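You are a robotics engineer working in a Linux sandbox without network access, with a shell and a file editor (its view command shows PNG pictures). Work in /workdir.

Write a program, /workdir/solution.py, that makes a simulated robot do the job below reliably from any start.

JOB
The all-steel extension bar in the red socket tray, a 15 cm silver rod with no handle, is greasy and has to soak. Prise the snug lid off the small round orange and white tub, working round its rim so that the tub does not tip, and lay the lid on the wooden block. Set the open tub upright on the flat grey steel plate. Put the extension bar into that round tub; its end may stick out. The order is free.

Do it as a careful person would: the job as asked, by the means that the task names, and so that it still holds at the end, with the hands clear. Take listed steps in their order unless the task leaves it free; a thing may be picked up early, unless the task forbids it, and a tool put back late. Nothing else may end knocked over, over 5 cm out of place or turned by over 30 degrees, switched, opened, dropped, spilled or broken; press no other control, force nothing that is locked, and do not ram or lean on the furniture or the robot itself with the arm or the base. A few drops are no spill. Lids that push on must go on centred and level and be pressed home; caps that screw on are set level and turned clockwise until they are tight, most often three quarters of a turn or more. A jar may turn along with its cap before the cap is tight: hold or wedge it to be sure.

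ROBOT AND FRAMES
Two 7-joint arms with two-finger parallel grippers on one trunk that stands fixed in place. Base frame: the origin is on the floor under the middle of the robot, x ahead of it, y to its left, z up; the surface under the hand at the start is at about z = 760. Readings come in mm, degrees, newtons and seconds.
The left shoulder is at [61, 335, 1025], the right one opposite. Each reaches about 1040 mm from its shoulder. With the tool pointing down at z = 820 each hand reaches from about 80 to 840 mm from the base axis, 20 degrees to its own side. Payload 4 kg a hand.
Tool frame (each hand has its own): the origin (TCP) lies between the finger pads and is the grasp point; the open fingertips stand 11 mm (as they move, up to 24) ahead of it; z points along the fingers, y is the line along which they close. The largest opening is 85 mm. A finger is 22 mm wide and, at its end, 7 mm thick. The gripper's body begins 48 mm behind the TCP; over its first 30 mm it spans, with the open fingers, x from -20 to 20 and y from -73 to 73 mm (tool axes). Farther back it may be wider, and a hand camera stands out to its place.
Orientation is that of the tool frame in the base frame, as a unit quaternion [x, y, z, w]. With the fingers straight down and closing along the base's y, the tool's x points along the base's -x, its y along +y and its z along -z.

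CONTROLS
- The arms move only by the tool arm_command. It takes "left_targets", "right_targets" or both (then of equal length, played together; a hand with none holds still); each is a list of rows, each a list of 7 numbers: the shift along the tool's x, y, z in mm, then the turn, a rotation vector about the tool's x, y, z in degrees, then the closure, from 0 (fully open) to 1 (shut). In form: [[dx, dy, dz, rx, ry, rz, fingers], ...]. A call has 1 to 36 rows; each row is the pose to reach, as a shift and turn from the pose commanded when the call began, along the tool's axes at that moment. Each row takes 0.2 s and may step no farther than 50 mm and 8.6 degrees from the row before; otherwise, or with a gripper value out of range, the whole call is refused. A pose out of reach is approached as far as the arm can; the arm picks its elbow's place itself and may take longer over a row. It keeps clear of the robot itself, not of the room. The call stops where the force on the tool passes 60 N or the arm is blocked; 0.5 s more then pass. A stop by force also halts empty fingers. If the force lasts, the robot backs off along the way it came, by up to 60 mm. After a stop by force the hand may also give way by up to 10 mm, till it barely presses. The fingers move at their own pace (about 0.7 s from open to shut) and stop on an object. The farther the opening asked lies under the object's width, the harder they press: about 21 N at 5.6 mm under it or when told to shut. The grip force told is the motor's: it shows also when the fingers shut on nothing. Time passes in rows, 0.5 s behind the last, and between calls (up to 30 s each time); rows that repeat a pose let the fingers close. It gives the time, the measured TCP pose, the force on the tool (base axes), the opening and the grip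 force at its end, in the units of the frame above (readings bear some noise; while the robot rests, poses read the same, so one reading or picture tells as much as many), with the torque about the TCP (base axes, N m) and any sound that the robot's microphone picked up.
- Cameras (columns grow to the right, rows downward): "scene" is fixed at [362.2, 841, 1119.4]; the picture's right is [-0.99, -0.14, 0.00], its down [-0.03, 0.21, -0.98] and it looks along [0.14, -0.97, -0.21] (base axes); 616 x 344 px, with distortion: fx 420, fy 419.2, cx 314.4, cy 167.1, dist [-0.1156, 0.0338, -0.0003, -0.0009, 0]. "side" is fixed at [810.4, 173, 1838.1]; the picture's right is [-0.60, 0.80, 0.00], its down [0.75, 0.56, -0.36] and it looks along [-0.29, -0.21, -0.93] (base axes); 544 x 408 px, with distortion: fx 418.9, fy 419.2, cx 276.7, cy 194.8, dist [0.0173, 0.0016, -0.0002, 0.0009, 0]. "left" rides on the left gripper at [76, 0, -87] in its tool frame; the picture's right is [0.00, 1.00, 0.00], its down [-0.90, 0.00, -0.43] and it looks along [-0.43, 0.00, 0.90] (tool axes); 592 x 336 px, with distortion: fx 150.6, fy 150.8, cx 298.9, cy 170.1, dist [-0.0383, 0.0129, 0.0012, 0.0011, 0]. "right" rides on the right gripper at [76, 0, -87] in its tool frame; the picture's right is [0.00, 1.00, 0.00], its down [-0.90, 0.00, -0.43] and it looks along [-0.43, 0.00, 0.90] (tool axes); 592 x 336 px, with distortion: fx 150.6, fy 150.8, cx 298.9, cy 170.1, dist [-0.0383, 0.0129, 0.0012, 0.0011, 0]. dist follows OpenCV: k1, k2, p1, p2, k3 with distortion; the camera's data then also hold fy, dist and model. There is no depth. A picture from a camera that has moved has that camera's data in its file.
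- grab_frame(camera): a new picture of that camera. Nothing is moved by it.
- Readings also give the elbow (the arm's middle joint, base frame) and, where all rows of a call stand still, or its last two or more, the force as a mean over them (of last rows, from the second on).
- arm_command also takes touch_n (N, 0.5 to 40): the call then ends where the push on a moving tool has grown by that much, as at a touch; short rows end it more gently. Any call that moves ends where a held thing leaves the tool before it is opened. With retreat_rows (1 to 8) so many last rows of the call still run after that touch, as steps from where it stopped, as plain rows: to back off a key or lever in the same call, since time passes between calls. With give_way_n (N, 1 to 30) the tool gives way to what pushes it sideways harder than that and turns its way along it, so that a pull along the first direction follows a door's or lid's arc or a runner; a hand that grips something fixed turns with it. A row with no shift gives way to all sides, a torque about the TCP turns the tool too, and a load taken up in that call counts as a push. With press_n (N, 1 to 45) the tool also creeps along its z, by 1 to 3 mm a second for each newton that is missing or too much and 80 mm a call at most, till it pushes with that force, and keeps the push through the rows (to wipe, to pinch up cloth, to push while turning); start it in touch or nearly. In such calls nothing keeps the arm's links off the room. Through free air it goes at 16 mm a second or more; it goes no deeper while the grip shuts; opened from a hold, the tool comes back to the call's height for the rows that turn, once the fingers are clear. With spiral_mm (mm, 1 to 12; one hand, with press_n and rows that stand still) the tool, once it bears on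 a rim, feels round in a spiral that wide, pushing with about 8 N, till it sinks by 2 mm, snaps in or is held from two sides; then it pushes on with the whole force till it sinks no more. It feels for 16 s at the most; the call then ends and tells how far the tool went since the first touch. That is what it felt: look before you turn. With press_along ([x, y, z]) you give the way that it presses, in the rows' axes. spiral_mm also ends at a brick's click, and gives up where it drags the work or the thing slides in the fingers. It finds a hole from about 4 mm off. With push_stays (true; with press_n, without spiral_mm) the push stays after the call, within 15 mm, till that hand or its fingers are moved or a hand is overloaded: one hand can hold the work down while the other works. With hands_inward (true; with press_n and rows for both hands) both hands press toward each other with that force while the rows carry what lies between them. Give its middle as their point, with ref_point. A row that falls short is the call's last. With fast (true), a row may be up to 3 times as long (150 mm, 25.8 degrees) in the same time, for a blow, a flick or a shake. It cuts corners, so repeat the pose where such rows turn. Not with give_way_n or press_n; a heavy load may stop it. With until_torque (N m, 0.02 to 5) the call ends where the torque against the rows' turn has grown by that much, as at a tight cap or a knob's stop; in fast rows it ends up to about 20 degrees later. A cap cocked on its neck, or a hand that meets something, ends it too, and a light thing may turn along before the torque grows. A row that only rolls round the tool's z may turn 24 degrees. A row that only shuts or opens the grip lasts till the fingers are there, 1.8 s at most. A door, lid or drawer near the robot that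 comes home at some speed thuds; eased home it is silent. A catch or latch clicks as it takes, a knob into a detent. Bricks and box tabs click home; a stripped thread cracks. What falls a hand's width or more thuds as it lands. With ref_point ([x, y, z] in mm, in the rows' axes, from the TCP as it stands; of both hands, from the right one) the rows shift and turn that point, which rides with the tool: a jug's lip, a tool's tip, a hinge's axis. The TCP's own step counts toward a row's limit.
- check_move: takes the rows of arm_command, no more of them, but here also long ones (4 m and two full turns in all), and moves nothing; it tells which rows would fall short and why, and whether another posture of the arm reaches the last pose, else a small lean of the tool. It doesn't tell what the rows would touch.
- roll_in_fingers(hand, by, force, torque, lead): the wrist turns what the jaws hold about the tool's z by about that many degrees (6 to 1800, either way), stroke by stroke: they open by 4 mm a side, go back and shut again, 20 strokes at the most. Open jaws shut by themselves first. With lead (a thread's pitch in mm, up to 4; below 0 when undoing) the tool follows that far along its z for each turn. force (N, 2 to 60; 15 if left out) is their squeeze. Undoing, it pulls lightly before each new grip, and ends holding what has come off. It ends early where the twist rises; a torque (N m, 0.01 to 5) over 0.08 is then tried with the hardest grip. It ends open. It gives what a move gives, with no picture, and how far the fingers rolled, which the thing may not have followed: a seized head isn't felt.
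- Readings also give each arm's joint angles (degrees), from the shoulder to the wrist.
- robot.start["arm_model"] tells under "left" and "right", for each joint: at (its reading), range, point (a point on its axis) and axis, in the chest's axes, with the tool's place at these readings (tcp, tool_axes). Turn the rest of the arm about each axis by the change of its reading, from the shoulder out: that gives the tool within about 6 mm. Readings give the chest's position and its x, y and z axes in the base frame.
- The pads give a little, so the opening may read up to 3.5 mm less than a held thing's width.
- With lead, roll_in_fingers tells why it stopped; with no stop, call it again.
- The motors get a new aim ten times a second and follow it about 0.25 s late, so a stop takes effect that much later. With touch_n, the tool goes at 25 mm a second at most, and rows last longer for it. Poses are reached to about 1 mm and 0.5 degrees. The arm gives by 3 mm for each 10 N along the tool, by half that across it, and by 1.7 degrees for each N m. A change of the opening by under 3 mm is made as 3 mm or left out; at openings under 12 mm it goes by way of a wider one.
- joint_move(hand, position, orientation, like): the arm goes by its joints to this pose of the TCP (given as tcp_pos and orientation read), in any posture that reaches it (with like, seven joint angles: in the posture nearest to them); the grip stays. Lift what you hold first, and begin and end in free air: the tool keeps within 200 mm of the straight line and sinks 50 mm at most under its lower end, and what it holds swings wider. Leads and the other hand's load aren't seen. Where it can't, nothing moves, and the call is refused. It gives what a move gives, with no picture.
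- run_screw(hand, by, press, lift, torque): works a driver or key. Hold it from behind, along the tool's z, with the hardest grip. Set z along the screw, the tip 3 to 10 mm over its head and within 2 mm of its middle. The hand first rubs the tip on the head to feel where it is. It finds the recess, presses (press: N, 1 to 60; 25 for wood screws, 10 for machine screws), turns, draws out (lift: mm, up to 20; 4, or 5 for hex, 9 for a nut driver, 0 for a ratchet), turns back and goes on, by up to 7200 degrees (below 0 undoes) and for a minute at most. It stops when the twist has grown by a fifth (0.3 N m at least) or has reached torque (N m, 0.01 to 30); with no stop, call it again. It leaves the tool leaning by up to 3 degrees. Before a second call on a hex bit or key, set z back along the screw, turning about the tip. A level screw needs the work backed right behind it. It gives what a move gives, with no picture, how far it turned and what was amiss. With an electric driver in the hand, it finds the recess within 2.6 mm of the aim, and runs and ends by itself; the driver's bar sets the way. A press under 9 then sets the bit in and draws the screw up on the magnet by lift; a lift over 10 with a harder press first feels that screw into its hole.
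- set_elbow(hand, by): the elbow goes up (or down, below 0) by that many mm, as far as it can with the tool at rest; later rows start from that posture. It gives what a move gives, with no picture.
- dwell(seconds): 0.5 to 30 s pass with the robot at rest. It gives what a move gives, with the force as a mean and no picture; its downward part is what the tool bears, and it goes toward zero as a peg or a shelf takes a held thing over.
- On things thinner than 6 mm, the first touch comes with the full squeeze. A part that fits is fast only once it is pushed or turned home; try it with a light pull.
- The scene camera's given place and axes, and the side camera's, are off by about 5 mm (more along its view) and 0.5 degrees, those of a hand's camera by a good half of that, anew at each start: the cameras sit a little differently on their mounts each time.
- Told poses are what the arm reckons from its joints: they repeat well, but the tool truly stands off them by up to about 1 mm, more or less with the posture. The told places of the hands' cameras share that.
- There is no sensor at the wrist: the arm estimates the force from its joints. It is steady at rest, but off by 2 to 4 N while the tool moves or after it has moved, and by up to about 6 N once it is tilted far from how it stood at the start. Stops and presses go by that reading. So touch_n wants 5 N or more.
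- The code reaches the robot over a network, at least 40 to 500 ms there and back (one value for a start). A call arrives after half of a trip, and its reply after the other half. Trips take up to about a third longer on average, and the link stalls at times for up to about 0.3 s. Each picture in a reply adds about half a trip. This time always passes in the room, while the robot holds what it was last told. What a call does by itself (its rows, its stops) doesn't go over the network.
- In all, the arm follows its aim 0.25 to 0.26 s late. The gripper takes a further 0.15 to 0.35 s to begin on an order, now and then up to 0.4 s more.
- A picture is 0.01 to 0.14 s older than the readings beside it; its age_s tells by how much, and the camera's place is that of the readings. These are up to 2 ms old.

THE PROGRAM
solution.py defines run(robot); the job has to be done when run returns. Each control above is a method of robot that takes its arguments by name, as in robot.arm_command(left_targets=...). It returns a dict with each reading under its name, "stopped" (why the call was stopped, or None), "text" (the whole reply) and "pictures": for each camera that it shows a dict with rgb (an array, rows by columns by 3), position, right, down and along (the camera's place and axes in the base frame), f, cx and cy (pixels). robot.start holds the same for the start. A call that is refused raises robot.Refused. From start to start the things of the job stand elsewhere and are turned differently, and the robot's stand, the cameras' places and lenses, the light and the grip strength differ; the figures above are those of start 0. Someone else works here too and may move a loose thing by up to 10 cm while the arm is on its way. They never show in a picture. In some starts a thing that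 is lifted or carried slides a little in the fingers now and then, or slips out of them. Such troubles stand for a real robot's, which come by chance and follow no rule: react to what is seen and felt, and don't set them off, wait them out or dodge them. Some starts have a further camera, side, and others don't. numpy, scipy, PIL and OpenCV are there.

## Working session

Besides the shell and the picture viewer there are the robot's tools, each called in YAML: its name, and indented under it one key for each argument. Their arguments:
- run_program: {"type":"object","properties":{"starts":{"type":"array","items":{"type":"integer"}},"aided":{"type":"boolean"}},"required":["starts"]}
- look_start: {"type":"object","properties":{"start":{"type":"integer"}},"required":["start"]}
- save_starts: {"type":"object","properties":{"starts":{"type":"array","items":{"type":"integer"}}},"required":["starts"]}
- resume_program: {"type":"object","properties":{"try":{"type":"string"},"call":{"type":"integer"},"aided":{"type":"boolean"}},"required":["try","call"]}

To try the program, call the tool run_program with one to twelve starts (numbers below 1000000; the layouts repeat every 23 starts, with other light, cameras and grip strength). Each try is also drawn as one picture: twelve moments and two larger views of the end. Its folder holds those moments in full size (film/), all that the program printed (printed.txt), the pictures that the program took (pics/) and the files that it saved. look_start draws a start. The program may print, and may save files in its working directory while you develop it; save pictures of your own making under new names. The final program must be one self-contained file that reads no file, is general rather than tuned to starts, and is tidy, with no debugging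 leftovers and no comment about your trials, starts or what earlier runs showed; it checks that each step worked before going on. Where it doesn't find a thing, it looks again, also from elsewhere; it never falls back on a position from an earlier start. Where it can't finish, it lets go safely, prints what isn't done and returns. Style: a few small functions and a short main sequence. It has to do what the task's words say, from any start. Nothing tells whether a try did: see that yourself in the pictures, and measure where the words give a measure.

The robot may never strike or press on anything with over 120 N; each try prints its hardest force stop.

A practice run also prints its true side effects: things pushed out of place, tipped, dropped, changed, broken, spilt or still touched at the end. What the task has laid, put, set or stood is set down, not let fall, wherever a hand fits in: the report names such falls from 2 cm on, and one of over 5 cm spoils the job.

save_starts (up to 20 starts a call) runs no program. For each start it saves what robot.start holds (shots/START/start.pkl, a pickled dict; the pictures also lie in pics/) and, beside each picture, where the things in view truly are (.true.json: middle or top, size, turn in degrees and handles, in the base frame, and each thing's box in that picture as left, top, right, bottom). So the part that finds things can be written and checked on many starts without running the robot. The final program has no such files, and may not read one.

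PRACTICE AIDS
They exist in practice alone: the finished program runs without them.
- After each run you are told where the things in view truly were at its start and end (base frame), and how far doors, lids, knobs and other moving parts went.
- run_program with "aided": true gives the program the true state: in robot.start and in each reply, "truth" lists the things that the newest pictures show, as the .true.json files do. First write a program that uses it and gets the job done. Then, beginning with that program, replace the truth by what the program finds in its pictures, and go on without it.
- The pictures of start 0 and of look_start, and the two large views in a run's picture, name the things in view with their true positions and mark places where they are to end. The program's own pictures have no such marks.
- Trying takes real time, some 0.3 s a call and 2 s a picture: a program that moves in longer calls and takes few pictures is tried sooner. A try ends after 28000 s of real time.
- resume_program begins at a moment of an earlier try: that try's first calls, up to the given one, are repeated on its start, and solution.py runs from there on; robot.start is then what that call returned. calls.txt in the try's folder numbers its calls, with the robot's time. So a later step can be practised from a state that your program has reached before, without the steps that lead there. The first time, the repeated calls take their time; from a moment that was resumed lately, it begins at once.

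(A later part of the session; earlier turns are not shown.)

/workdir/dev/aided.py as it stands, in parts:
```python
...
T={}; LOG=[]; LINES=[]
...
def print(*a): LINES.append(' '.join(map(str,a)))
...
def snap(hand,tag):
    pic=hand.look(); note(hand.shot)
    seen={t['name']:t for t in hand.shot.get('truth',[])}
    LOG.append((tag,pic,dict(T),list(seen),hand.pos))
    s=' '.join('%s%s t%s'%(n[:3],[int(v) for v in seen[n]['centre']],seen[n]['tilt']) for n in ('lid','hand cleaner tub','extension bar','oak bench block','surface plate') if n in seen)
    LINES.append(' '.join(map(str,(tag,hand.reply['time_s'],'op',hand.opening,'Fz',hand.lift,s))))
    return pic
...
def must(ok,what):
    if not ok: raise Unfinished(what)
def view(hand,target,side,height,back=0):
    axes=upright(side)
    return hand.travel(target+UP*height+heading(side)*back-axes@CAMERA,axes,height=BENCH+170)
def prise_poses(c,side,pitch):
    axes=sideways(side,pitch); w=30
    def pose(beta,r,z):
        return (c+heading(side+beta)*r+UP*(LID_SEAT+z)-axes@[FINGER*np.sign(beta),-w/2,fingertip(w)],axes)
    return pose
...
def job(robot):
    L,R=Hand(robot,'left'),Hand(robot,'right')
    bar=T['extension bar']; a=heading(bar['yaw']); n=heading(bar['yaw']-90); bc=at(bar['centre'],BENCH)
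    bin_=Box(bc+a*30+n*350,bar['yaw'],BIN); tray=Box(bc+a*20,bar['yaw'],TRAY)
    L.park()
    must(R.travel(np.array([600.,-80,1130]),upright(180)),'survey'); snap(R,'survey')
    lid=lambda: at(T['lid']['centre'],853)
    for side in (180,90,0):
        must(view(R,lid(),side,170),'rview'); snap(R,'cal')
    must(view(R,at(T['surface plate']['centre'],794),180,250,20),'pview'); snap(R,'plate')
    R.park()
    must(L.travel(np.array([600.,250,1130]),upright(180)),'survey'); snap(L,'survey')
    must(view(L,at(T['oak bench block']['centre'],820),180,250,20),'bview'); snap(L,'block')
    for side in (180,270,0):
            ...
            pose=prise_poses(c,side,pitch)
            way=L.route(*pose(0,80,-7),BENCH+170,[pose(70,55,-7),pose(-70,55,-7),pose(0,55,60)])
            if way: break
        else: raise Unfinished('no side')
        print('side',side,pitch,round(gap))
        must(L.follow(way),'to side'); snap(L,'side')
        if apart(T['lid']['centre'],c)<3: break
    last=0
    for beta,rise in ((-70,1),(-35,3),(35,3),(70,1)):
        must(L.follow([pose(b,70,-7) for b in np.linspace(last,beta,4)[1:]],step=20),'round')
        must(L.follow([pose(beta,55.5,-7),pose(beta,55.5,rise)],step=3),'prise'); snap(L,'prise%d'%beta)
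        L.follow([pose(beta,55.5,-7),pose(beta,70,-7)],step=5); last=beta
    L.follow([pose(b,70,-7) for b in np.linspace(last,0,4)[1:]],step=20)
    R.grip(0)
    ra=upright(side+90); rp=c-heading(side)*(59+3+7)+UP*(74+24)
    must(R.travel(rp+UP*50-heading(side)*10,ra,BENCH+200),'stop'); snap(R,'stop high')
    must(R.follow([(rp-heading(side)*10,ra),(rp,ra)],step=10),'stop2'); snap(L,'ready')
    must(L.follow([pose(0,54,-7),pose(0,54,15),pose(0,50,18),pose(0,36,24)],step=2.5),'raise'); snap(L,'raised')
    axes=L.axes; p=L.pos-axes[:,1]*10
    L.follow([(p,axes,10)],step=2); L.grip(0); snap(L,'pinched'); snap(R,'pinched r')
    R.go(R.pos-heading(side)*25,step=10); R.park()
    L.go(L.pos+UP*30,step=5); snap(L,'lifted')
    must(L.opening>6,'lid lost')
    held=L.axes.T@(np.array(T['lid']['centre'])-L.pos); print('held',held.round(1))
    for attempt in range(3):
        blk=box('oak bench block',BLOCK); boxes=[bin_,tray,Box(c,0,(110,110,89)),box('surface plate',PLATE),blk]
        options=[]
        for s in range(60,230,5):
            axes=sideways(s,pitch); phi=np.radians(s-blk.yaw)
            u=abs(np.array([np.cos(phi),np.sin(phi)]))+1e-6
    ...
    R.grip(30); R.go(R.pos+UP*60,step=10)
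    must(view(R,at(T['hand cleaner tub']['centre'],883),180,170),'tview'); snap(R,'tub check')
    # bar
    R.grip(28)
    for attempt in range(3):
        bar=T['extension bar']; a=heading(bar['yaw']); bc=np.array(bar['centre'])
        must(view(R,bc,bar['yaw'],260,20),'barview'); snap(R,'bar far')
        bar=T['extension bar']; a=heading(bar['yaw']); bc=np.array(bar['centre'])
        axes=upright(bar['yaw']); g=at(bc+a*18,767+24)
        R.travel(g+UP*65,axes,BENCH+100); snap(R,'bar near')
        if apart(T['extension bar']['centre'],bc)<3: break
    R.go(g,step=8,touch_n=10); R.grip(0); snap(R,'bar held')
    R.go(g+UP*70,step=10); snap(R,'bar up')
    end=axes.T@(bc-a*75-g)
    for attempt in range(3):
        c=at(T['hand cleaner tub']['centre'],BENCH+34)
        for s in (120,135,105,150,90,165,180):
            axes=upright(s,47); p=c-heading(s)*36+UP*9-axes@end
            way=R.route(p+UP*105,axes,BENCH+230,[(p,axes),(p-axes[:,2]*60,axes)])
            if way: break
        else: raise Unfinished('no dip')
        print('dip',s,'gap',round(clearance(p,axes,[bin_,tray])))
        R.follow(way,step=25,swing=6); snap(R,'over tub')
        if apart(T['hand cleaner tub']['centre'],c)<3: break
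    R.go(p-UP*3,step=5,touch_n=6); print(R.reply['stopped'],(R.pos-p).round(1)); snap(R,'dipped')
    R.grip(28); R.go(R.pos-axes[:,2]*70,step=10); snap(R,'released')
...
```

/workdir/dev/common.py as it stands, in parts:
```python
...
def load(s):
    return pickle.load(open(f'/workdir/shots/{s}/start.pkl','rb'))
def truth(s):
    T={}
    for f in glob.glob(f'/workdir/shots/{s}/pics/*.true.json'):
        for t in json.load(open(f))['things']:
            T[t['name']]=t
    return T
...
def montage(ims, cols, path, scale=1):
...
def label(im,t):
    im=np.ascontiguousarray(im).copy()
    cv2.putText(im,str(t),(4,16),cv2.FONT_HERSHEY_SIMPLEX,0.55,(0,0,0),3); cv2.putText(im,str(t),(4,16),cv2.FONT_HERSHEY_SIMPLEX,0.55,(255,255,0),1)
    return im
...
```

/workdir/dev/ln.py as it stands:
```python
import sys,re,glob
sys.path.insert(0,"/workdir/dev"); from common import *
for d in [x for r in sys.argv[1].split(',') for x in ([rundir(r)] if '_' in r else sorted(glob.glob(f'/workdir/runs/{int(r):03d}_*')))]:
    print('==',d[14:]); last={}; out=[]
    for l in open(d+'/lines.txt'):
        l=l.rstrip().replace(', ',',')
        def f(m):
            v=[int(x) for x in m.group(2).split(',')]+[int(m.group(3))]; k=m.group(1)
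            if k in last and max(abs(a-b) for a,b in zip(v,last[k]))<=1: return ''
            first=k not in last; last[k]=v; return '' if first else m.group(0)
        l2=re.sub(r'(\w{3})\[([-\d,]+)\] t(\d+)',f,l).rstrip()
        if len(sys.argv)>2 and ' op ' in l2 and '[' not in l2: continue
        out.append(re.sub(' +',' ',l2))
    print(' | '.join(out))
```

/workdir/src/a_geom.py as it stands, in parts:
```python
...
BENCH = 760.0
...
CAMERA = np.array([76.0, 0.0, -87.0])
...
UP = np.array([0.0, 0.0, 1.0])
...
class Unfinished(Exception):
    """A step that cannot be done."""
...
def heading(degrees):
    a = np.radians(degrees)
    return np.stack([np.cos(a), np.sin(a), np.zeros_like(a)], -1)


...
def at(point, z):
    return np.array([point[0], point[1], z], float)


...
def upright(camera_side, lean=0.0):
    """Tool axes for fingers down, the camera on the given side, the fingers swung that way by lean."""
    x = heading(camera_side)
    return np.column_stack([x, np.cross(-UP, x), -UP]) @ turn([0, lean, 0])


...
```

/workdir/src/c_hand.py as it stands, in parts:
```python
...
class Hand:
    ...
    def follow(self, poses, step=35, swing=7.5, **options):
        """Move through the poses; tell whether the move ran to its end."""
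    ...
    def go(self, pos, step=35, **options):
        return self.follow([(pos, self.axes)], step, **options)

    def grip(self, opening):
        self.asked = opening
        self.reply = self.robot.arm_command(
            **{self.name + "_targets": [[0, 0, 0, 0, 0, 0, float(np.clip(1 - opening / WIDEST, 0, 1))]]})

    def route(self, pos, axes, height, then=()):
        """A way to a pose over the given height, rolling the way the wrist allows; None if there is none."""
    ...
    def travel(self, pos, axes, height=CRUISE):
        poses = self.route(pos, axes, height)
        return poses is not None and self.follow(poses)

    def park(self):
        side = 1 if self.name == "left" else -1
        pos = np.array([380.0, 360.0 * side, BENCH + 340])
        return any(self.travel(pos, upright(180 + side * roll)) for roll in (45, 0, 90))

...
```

```bash
cd /workdir; python3 - <<'EOF'
s=open('dev/aided.py').read()
i=s.index("def view("); j=s.index("def prise_poses")
s=s[:i]+'''def view(hand,target,side,height,back=0):
    for lean in (0,12,24):
        axes=upright(side,-lean)
        if hand.travel(target+UP*height+heading(side)*(back+height*np.tan(np.radians(lean)))-axes@CAMERA,axes,height=BENCH+170): return True
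'''+s[j:]
s=s.replace("(59+3+7)","(59+5+7)")
a=s.index("    last=0\n"); b=s.index("    R.grip(0)\n    ra="); c=s.index("snap(L,'ready')\n")+len("snap(L,'ready')\n")
s=s[:a]+s[b:c]+s[a:b].replace("(-70,1),(-35,3),(35,3),(70,1)","(0,4),(-35,3),(-70,1),(35,3),(70,1)").replace("; snap(L,'prise%d'%beta)","; print(beta,L.reply.get('heard'))")+"    snap(L,'ready2')\n"+s[c:]
s=s.replace("    L.go(L.pos+UP*30,step=5)","    L.follow([(L.pos-heading(side)*4+UP*3,axes),(L.pos-heading(side)*4+UP*30,axes)],step=4)")
s=s.replace("pose(0,36,24)","pose(0,38,22)").replace("; snap(R,'pinched r')","")
s=s.replace('''        axes=upright(bar['yaw']); g=at(bc+a*18,767+24)
        R.travel(g+UP*65,axes,BENCH+100); snap(R,'bar near')''','''        for lean in (0,8,14,20):
            axes=upright(bar['yaw'],-lean); g=at(bc+a*(15-lean*0.35),765.5+11*np.sin(np.radians(lean)))-axes[:,2]*24
            way=R.route(g+UP*65,axes,BENCH+110,[(g,axes),(g+UP*90,axes)])
            if way: break
        else: raise Unfinished('bar reach')
        print('lean',lean); R.follow(way); snap(R,'bar near')''')
s=s.replace("upright(s,47); p=c-heading(s)*36+UP*9","upright(s,52-lean); p=c-heading(s)*22+UP*9")
s=s.replace("    end=axes.T@","    must(R.opening>6,'bar lost'); R.go(R.pos+UP*60+a*60,step=20)\n    end=axes.T@")
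s=s.replace("    L.park()\n    must(R.travel(np.array([600.,-80","    must(L.park(),'park')\n    must(R.travel(np.array([600.,-80")
open('dev/aided.py','w').write(s)
EOF
cat src/a_geom.py src/c_hand.py dev/aided.py > solution.py
```

```text
(no output)
```

run_program:
  starts: [1,2,3,5,7,10]
  aided: true

```text
start 1: the program ran to its end; ended at 198 s after 151 calls; force stops 0; side effects: none; picture: runs/015_start1/film.png
truly, at the start (base frame, mm): lid middle [507.0, 168.0, 848.0], turned 62.0 degrees; oak bench block middle [706.0, 387.0, 790.0], turned 53.0 degrees; hand cleaner tub middle [507.0, 168.0, 805.0], turned 62.0 degrees; surface plate middle [329.0, -12.0, 777.0], turned -117.0 degrees; extension bar middle [750.0, -226.0, 773.0], turned 135.0 degrees; drive socket middle [627.0, -136.0, 786.0], turned 45.0 degrees; drive socket middle [623.0, -183.0, 786.0], turned 45.0 degrees; drive socket middle [619.0, -230.0, 786.0], turned 45.0 degrees; drive socket middle [691.0, -200.0, 785.0], turned 45.0 degrees; drive socket middle [687.0, -247.0, 785.0], turned 45.0 degrees; drive socket middle [682.0, -293.0, 784.0], turned 45.0 degrees; socket tray middle [735.0, -212.0, 782.0], turned 45.0 degrees
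truly, at the end (base frame, mm): lid middle [706.0, 388.0, 825.0], turned 122.0 degrees; oak bench block middle [706.0, 387.0, 790.0], turned 53.0 degrees; hand cleaner tub middle [328.0, -14.0, 839.0], turned 63.0 degrees; surface plate middle [329.0, -12.0, 777.0], turned -117.0 degrees; extension bar middle [316.0, 7.0, 863.0], turned 120.0 degrees; drive socket middle [619.0, -230.0, 786.0], turned 45.0 degrees; drive socket middle [623.0, -183.0, 786.0], turned 45.0 degrees; drive socket middle [682.0, -293.0, 784.0], turned 45.0 degrees

start 2: the program ran to its end; ended at 51 s after 60 calls; force stops 0; side effects: none; picture: runs/015_start2/film.png
truly, at the start (base frame, mm): lid middle [304.0, -48.0, 848.0], turned 106.0 degrees; oak bench block middle [320.0, 288.0, 790.0], turned 28.0 degrees; hand cleaner tub middle [304.0, -48.0, 805.0], turned 106.0 degrees; surface plate middle [333.0, -267.0, 777.0], turned -86.0 degrees; extension bar middle [790.0, -130.0, 773.0], turned -180.0 degrees; castor wheel middle [610.0, 220.0, 816.0], turned 89.0 degrees; drive socket middle [640.0, -153.0, 786.0], turned 90.0 degrees; grey tub middle [760.0, 220.0, 840.0], turned 90.0 degrees
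truly, at the end (base frame, mm): lid middle [304.0, -48.0, 848.0], turned 106.0 degrees; oak bench block middle [320.0, 288.0, 790.0], turned 28.0 degrees; hand cleaner tub middle [304.0, -48.0, 805.0], turned 106.0 degrees; surface plate middle [333.0, -267.0, 777.0], turned -86.0 degrees; extension bar middle [790.0, -130.0, 773.0], turned -180.0 degrees
UNFINISHED no side

start 3: the program ran to its end; ended at 8 s after 11 calls; force stops 0; side effects: none; picture: runs/015_start3/film.png
truly, at the start (base frame, mm): lid middle [610.0, 249.0, 848.0], turned -146.0 degrees; oak bench block middle [704.0, 399.0, 790.0], turned 52.0 degrees; hand cleaner tub middle [610.0, 249.0, 805.0], turned -146.0 degrees; surface plate middle [335.0, -6.0, 777.0], turned -11.0 degrees; extension bar middle [749.0, -226.0, 773.0], turned 135.0 degrees; drive socket middle [627.0, -137.0, 786.0], turned 45.0 degrees; drive socket middle [623.0, -183.0, 786.0], turned 45.0 degrees; drive socket middle [619.0, -230.0, 786.0], turned 45.0 degrees; drive socket middle [691.0, -200.0, 785.0], turned 45.0 degrees; drive socket middle [687.0, -247.0, 785.0], turned 45.0 degrees
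truly, at the end (base frame, mm): lid middle [610.0, 249.0, 848.0], turned -146.0 degrees; oak bench block middle [704.0, 399.0, 790.0], turned 52.0 degrees; hand cleaner tub middle [610.0, 249.0, 805.0], turned -146.0 degrees; surface plate middle [335.0, -6.0, 777.0], turned -11.0 degrees; extension bar middle [749.0, -226.0, 773.0], turned 135.0 degrees; drive socket middle [627.0, -137.0, 786.0], turned 45.0 degrees; drive socket middle [623.0, -183.0, 786.0], turned 45.0 degrees; drive socket middle [691.0, -200.0, 785.0], turned 45.0 degrees; drive socket middle [619.0, -230.0, 786.0], turned 45.0 degrees; drive socket middle [687.0, -247.0, 785.0], turned 45.0 degrees; socket tray middle [735.0, -212.0, 782.0], turned 45.0 degrees; nut driver middle [792.0, -184.0, 779.0], turned 133.0 degrees; drive socket middle [682.0, -294.0, 784.0], turned 45.0 degrees; drive socket middle [754.0, -264.0, 784.0], turned 45.0 degrees; drive socket middle [750.0, -311.0, 784.0], turned 45.0 degrees
UNFINISHED rview

start 5: the program ran to its end; ended at 53 s after 48 calls; force stops 0; side effects: none; picture: runs/015_start5/film.png
truly, at the start (base frame, mm): lid middle [624.0, 148.0, 848.0], turned 67.0 degrees; oak bench block middle [727.0, 346.0, 790.0], turned -28.0 degrees; hand cleaner tub middle [624.0, 148.0, 805.0], turned 67.0 degrees; surface plate middle [344.0, -66.0, 777.0], turned -134.0 degrees; extension bar middle [749.0, -297.0, 773.0], turned 135.0 degrees; drive socket middle [627.0, -207.0, 786.0], turned 45.0 degrees; drive socket middle [623.0, -254.0, 786.0], turned 45.0 degrees; drive socket middle [619.0, -301.0, 786.0], turned 45.0 degrees
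truly, at the end (base frame, mm): lid middle [624.0, 148.0, 848.0], turned 67.0 degrees; oak bench block middle [727.0, 346.0, 790.0], turned -28.0 degrees; hand cleaner tub middle [624.0, 148.0, 805.0], turned 67.0 degrees; surface plate middle [344.0, -66.0, 777.0], turned -134.0 degrees; extension bar middle [749.0, -297.0, 773.0], turned 135.0 degrees; castor wheel middle [870.0, 78.0, 816.0], turned 44.0 degrees; drive socket middle [619.0, -301.0, 786.0], turned 45.0 degrees; drive socket middle [623.0, -254.0, 786.0], turned 45.0 degrees; drive socket middle [627.0, -207.0, 786.0], turned 45.0 degrees; drive socket middle [682.0, -364.0, 784.0], turned 45.0 degrees; drive socket middle [687.0, -318.0, 785.0], turned 45.0 degrees
UNFINISHED stop

start 7: the program ran to its end; ended at 246 s after 156 calls; force stops 0; side effects: none; picture: runs/015_start7/film.png
truly, at the start (base frame, mm): lid middle [523.0, 237.0, 848.0], turned 112.0 degrees; oak bench block middle [758.0, 300.0, 790.0], turned 48.0 degrees; hand cleaner tub middle [523.0, 237.0, 805.0], turned 112.0 degrees; surface plate middle [438.0, 38.0, 777.0], turned -30.0 degrees; extension bar middle [749.0, -226.0, 773.0], turned 135.0 degrees; drive socket middle [627.0, -137.0, 786.0], turned 45.0 degrees; drive socket middle [623.0, -183.0, 786.0], turned 45.0 degrees; drive socket middle [619.0, -230.0, 786.0], turned 45.0 degrees; drive socket middle [691.0, -200.0, 785.0], turned 45.0 degrees
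truly, at the end (base frame, mm): lid middle [757.0, 301.0, 825.0], turned 168.0 degrees; oak bench block middle [758.0, 300.0, 790.0], turned 48.0 degrees; hand cleaner tub middle [438.0, 35.0, 839.0], turned 112.0 degrees; surface plate middle [438.0, 38.0, 777.0], turned -30.0 degrees; extension bar middle [427.0, 55.0, 862.0], turned 120.0 degrees; drive socket middle [619.0, -230.0, 786.0], turned 45.0 degrees; drive socket middle [623.0, -183.0, 786.0], turned 45.0 degrees; drive socket middle [682.0, -294.0, 784.0], turned 45.0 degrees

start 10: the program ran to its end; ended at 205 s after 156 calls; force stops 0; side effects: none; picture: runs/015_start10/film.png
truly, at the start (base frame, mm): lid middle [561.0, 149.0, 848.0], turned -175.0 degrees; oak bench block middle [738.0, 238.0, 790.0], turned 134.0 degrees; hand cleaner tub middle [561.0, 149.0, 805.0], turned -175.0 degrees; surface plate middle [423.0, -26.0, 777.0], turned -32.0 degrees; extension bar middle [785.0, -262.0, 773.0], turned 135.0 degrees; drive socket middle [663.0, -172.0, 786.0], turned 45.0 degrees; drive socket middle [658.0, -219.0, 786.0], turned 45.0 degrees; drive socket middle [654.0, -265.0, 786.0], turned 45.0 degrees; drive socket middle [726.0, -236.0, 785.0], turned 45.0 degrees; drive socket middle [722.0, -282.0, 785.0], turned 45.0 degrees
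truly, at the end (base frame, mm): lid middle [663.0, 314.0, 800.0], turned -145.0 degrees; oak bench block middle [738.0, 238.0, 790.0], turned 134.0 degrees; hand cleaner tub middle [424.0, -30.0, 839.0], turned -174.0 degrees; surface plate middle [423.0, -26.0, 777.0], turned -32.0 degrees; extension bar middle [413.0, -9.0, 861.0], turned 120.0 degrees; drive socket middle [654.0, -265.0, 786.0], turned 45.0 degrees; drive socket middle [658.0, -219.0, 786.0], turned 45.0 degrees
```

```bash
cd /workdir; python3 dev/ln.py 15 x | sed 's/hand would fall short//g; s/(1 is at the shoulder)//g; s/another posture of the arm reaches the last pose/OTHER/g; s/DBG [^|]*|/D|/g'
```

```text
== 015_start1
D| D| D| D| side 80 18 34 | 0 pop | -35 None | -70 None | 35 None | 70 None | raised 90.8 op 30.1 Fz -0.2 lid[507,167,861] t14 | lifted 102.0 op 9.1 Fz 1.1 lid[506,166,886] t20 | held [-0.8 -1.6 61. ] | lay 140 off 8 gap 35 | over block 105.4 op 9.1 Fz 2.5 lid[701,392,875] t20 | dz 15.5 | low 107.5 op 9.1 Fz 6.0 lid[701,391,842] t19 | laid 112.2 op 26.2 Fz 4.1 lid[702,390,825] t0 | nudged 118.0 op 0.0 Fz 3.9 lid[706,388,825] t0 | D| D| tub up 144.0 op 4.9 Fz -9.1 han[506,163,809] t6 | near plate 148.4 op 4.9 Fz -10.8 han[421,77,850] t5 | over plate 151.0 op 4.9 Fz -10.8 han[329,-16,850] t5 | tub down 153.5 op 4.9 Fz 3.0 han[329,-14,840] t2 | tub check 159.5 op 30.1 Fz 0.0 han[328,-14,839] t0 | D| D| lean 0 | bar up 173.2 op 11.2 Fz -3.0 ext[750,-226,842] t1 | dip 120 gap 119 | over tub 180.4 op 10.8 Fz -2.6 ext[315,7,968] t52 | stopped in row 22 (right hand): the force on the tool changed by as much as was asked; the commanded pose now lies on the row's line,as far along as the tool got [-0.3 -0.4 0.9] | dipped 185.7 op 10.8 Fz -1.0 ext[316,7,863] t52
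== 015_start10
D| D| D| D| side 110 18 35 | 0 pop | -35 None | -70 None | 35 None | 70 None | raised 93.3 op 30.1 Fz -1.5 lid[561,148,861] t14 | lifted 104.9 op 9.1 Fz -0.7 lid[562,146,886] t20 | held [ 0.2 -2. 61.5] | D| D| D| D| lay 135 off 47 gap 34 | over block 108.1 op 9.1 Fz -0.3 lid[706,271,875] t20 | dz 18.0 | low 110.2 op 9.1 Fz 1.2 lid[704,270,844] t20 | laid 115.2 op 25.9 Fz -0.5 lid[703,271,824] t1 | back 116.8 op 25.9 Fz -0.1 lid[696,277,821] t5 | nudged 123.3 op 0.0 Fz 0.9 lid[698,275,831] t26 | lid check 129.2 op 85.1 Fz -0.8 lid[663,314,800] t39 | D| D| tub up 150.0 op 4.8 Fz -7.6 han[561,142,809] t6 | near plate 154.7 op 4.8 Fz -10.3 han[504,71,851] t5 | over plate 158.0 op 4.8 Fz -9.9 han[422,-30,848] t5 | tub down 160.4 op 4.8 Fz -1.2 han[424,-28,840] t2 | tub check 167.0 op 30.1 Fz 1.0 han[424,-30,839] t0 | D| D| D| D| lean 8 | bar up 182.2 op 10.9 Fz -0.2 ext[786,-264,844] t1 | dip 120 gap 112 | over tub 188.6 op 10.9 Fz -0.6 ext[412,-12,967] t52 | stopped in row 22 (right hand): the force on the tool changed by as much as was asked; the commanded pose now lies on the row's line,as far along as the tool got [1. 0.5 0.1] | dipped 194.0 op 10.9 Fz 1.1 ext[413,-10,862] t51
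== 015_start2
D| D| D| D| D| D| D| D| D| D| D| D| D| D| D| D| D| D| D| D| D| D| D| D| UNFINISHED no side
== 015_start3
D| D| D| D| D| D| UNFINISHED rview
== 015_start5
D| D| D| D| D| D| side 110 18 21 | D| D| UNFINISHED stop
== 015_start7
D| D| D| D| D| D| side 80 18 43 | 0 pop | -35 None | -70 None | 35 None | 70 None | raised 110.0 op 30.4 Fz -0.7 lid[522,235,861] t14 | pinched 114.0 op 9.6 Fz 1.0 lid[522,235,862] t16 | lifted 125.0 op 9.2 Fz -2.1 lid[522,234,886] t21 | held [-1. -1. 62.] | lay 135 off 7 gap 35 | over block 129.0 op 9.2 Fz -1.8 lid[753,304,873] t21 | dz 15.5 | low 131.8 op 9.2 Fz 2.6 lid[754,305,842] t19 | laid 137.0 op 26.0 Fz 0.1 lid[755,303,825] t0 | nudged 144.4 op 0.0 Fz -1.7 lid[757,301,825] t0 | D| D| D| D| tub up 178.9 op 5.2 Fz -6.6 han[522,230,809] t5 | near plate 184.4 op 5.2 Fz -7.8 han[493,157,867] t5 | over plate 188.3 op 5.2 Fz -9.1 han[438,34,851] t5 | tub down 191.2 op 5.2 Fz 0.1 han[438,36,840] t2 | tub check 198.8 op 30.0 Fz 1.1 han[438,35,839] t0 | D| D| lean 0 | bar up 217.2 op 10.8 Fz -0.2 ext[750,-227,844] t0 | dip 120 gap 88 | over tub 224.4 op 10.8 Fz 0.7 ext[427,54,968] t52 | stopped in row 22 (right hand): the force on the tool changed by as much as was asked; the commanded pose now lies on the row's line,as far along as the tool got [-0.1 0.3 -0.4] | dipped 230.3 op 10.8 Fz 4.2 ext[427,55,862] t52
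```

```bash
cd /workdir; for s in 2 10; do grep -n DBG runs/015_start$s/lines.txt | sed 's/hand would fall short//g; s/(1 is at the shoulder)//g; s/another posture of the arm reaches the last pose/OTHER/g' | sed -n '1,12p' | cut -c1-170; echo; done
```

```text
11:DBG 8 left : row 6 (row 6: joint 4 at its end ; short by 63.0 mm and 0.0 degrees; OTHER)
12:DBG 17 left : row 11, 12, 13, 14, 15, 16, 17 (row 11: joint 4, 7 at its end ; short by 9.0 mm and 65.0 degrees; OTHER)
13:DBG 8 left : row 3, 4, 5, 6, 7, 8 (row 3: joint 4 at its end ; short by 4.0 mm and 2.0 degrees; no clear posture reaches the last pose from here; it does with the tool
14:DBG 17 left : row 9, 10, 11, 12, 13, 14, 15, 16, 17 (row 9: joint 4 at its end ; short by 7.0 mm and 26.0 degrees; no clear posture reaches the last pose from here; it
15:DBG 8 left : row 3, 4, 5, 6, 7, 8 (row 3: joint 4 at its end ; short by 11.0 mm and 8.0 degrees; no clear posture reaches the last pose from here; it does with the too
16:DBG 17 left : row 8, 9, 10, 11, 12, 13, 14, 15, 16, 17 (row 8: joint 4 at its end ; short by 3.0 mm and 12.0 degrees; no clear posture reaches the last pose from here;
17:DBG 8 left : row 6 (row 6: joint 4 at its end ; short by 74.0 mm and 0.0 degrees; OTHER)
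18:DBG 17 left : row 12, 13, 14, 15, 16, 17 (row 12: joint 4 at its end ; short by 6.0 mm and 71.0 degrees; OTHER)
19:DBG 8 left : row 3, 4, 5, 6, 7, 8 (row 3: joint 4 at its end ; short by 11.0 mm and 9.0 degrees; no clear posture reaches the last pose from here)
20:DBG 17 left : row 8, 9, 10, 11, 12, 13, 14, 15, 16, 17 (row 8: joint 4 at its end ; short by 4.0 mm and 12.0 degrees; no clear posture reaches the last pose from here)
21:DBG 8 left : row 4, 5, 6, 7, 8 (row 4: joint 4 at its end ; short by 33.0 mm and 19.0 degrees; no clear posture reaches the last pose from here; it does with the tool 
22:DBG 17 left : row 10, 11, 12, 13, 14, 15, 16, 17 (row 10: joint 4, 7 at its end ; short by 7.0 mm and 30.0 degrees; no clear posture reaches the last pose from here; i

2:DBG 4 right : row 2, 3, 4 (row 2: joint 4 at its end ; short by 17.0 mm and 0.0 degrees; no clear posture reaches the last pose from here; it does with the tool turned 
3:DBG 16 right : row 3, 4, 5, 6, 7, 8, 9, 10, 11, 12, 13, 14, 15, 16 (row 3: joint 6, 7 at its end ; short by 14.0 mm and 18.0 degrees; no clear posture reaches the last 
9:DBG 3 left : row 2, 3 (row 2: joint 4, 6 at its end ; short by 105.0 mm and 0.0 degrees; no clear posture reaches the last pose from here; it does with the tool turned 
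10:DBG 14 left : row 9, 10, 11, 12, 13, 14 (row 9: joint 4 at its end ; short by 16.0 mm and 23.0 degrees; no clear posture reaches the last pose from here; it does with 
29:DBG 7 left : row 3, 4, 5, 6, 7 (row 3: joint 4, 6 at its end ; short by 85.0 mm and 17.0 degrees; no clear posture reaches the last pose from here)
30:DBG 17 left : row 9, 10, 11, 12, 13, 14, 15, 16, 17 (row 9: joint 6, 7 at its end ; short by 22.0 mm and 31.0 degrees; no clear posture reaches the last pose from here
31:DBG 7 left : row 3, 4, 5, 6, 7 (row 3: joint 6 at its end ; short by 77.0 mm and 14.0 degrees; no clear posture reaches the last pose from here)
32:DBG 17 left : row 9, 10, 11, 12, 13, 14, 15, 16, 17 (row 9: joint 7 at its end ; short by 19.0 mm and 29.0 degrees; no clear posture reaches the last pose from here)
41:DBG 4 right : row 3, 4 (row 3: joint 4 at its end ; short by 58.0 mm and 5.0 degrees; no clear posture reaches the last pose from here; it does with the tool turned by
42:DBG 14 right : row 12, 13, 14 (row 12: joint 7 at its end ; short by 17.0 mm and 9.0 degrees; no clear posture reaches the last pose from here; it does with the tool t
51:DBG 4 right : row 3, 4 (row 3: joint 4 at its end ; short by 93.0 mm and 10.0 degrees; no clear posture reaches the last pose from here; it does with the tool turned b
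52:DBG 14 right : row 4, 5, 6, 7, 8, 9, 10, 11, 12, 13, 14 (row 4: joint 6, 7 at its end ; short by 19.0 mm and 14.0 degrees; no clear posture reaches the last pose from 
```

```bash
cd /workdir; cat > src/b0.py <<'EOF'
# ---------------------------------------------------------------- pictures

def project(pic, points):
    """Pixels of points, and whether they are in the picture."""
    local = (points - pic["position"]) @ np.array([pic["right"], pic["down"], pic["along"]]).T
    x, y = np.moveaxis(local[..., :2] / np.maximum(local[..., 2:], 1e-3), -1, 0)
    k1, k2, p1, p2, k3 = pic["dist"]
    r2 = np.minimum(x * x + y * y, 9)
    gain = 1 + r2 * (k1 + r2 * (k2 + r2 * k3))
    u = pic["cx"] + pic["f"] * (x * gain + 2 * p1 * x * y + p2 * (r2 + 2 * x * x))
    v = pic["cy"] + pic["fy"] * (y * gain + p1 * (r2 + 2 * y * y) + 2 * p2 * x * y)
    rows, columns = pic["rgb"].shape[:2]
    return u, v, (u >= 0) & (u <= columns - 1) & (v >= 0) & (v <= rows - 1)

def sample(pic, image, points):
    u, v, inside = project(pic, points)
    return cv2.remap(image.astype(np.float32), u.astype(np.float32), v.astype(np.float32), cv2.INTER_LINEAR), inside

def grid(centre, half, cell):
    steps = np.arange(-half, half + 1e-6, cell)
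    return centre + np.stack([*np.meshgrid(steps, steps), np.zeros((len(steps),) * 2)], -1)
EOF
cat >> dev/common.py <<'EOF'
def logs(*runs):
    for r in runs:
        for d in sorted(glob.glob(f'/workdir/runs/{int(r):03d}_*')):
            if os.path.exists(d+'/log.pkl'):
                for k,e in enumerate(pickle.load(open(d+'/log.pkl','rb'))): yield (d[14:].replace('start','')+'.%d'%k,)+tuple(e)
EOF
cat > dev/t3.py <<'EOF'
from common import *
exec(open('../src/a_geom.py').read()); exec(open('../src/b0.py').read())
ims=[]
def tile(pic,c,name):
    im,_=sample(pic,pic['rgb'],grid(c,130,1.5)); L=np.log(cv2.GaussianBlur(im,(0,0),1)+8)
    f=np.clip(np.dstack([(L[...,0]-L[...,1])*700+80,(L[...,1]-L[...,2])*700+100,L[...,1]*0+90]),0,255)
    return label(np.vstack([im,f]).astype(np.uint8),name)
for n,tag,pic,T,seen,p in logs(10,15):
    if tag in('plate','near plate'): ims.append(tile(pic,at(T['surface plate']['centre'],794),n[2:]))
for s in (9,6,4,25,32,7,8,51,53,26,57,94):
    ims.append(tile(load(s)['pictures']['right'],at(truth(s)['surface plate']['centre'],794),s))
montage(ims,11,'/workdir/v/a.png')
EOF
cd dev; python3 t3.py
```

```text
(no output)
```

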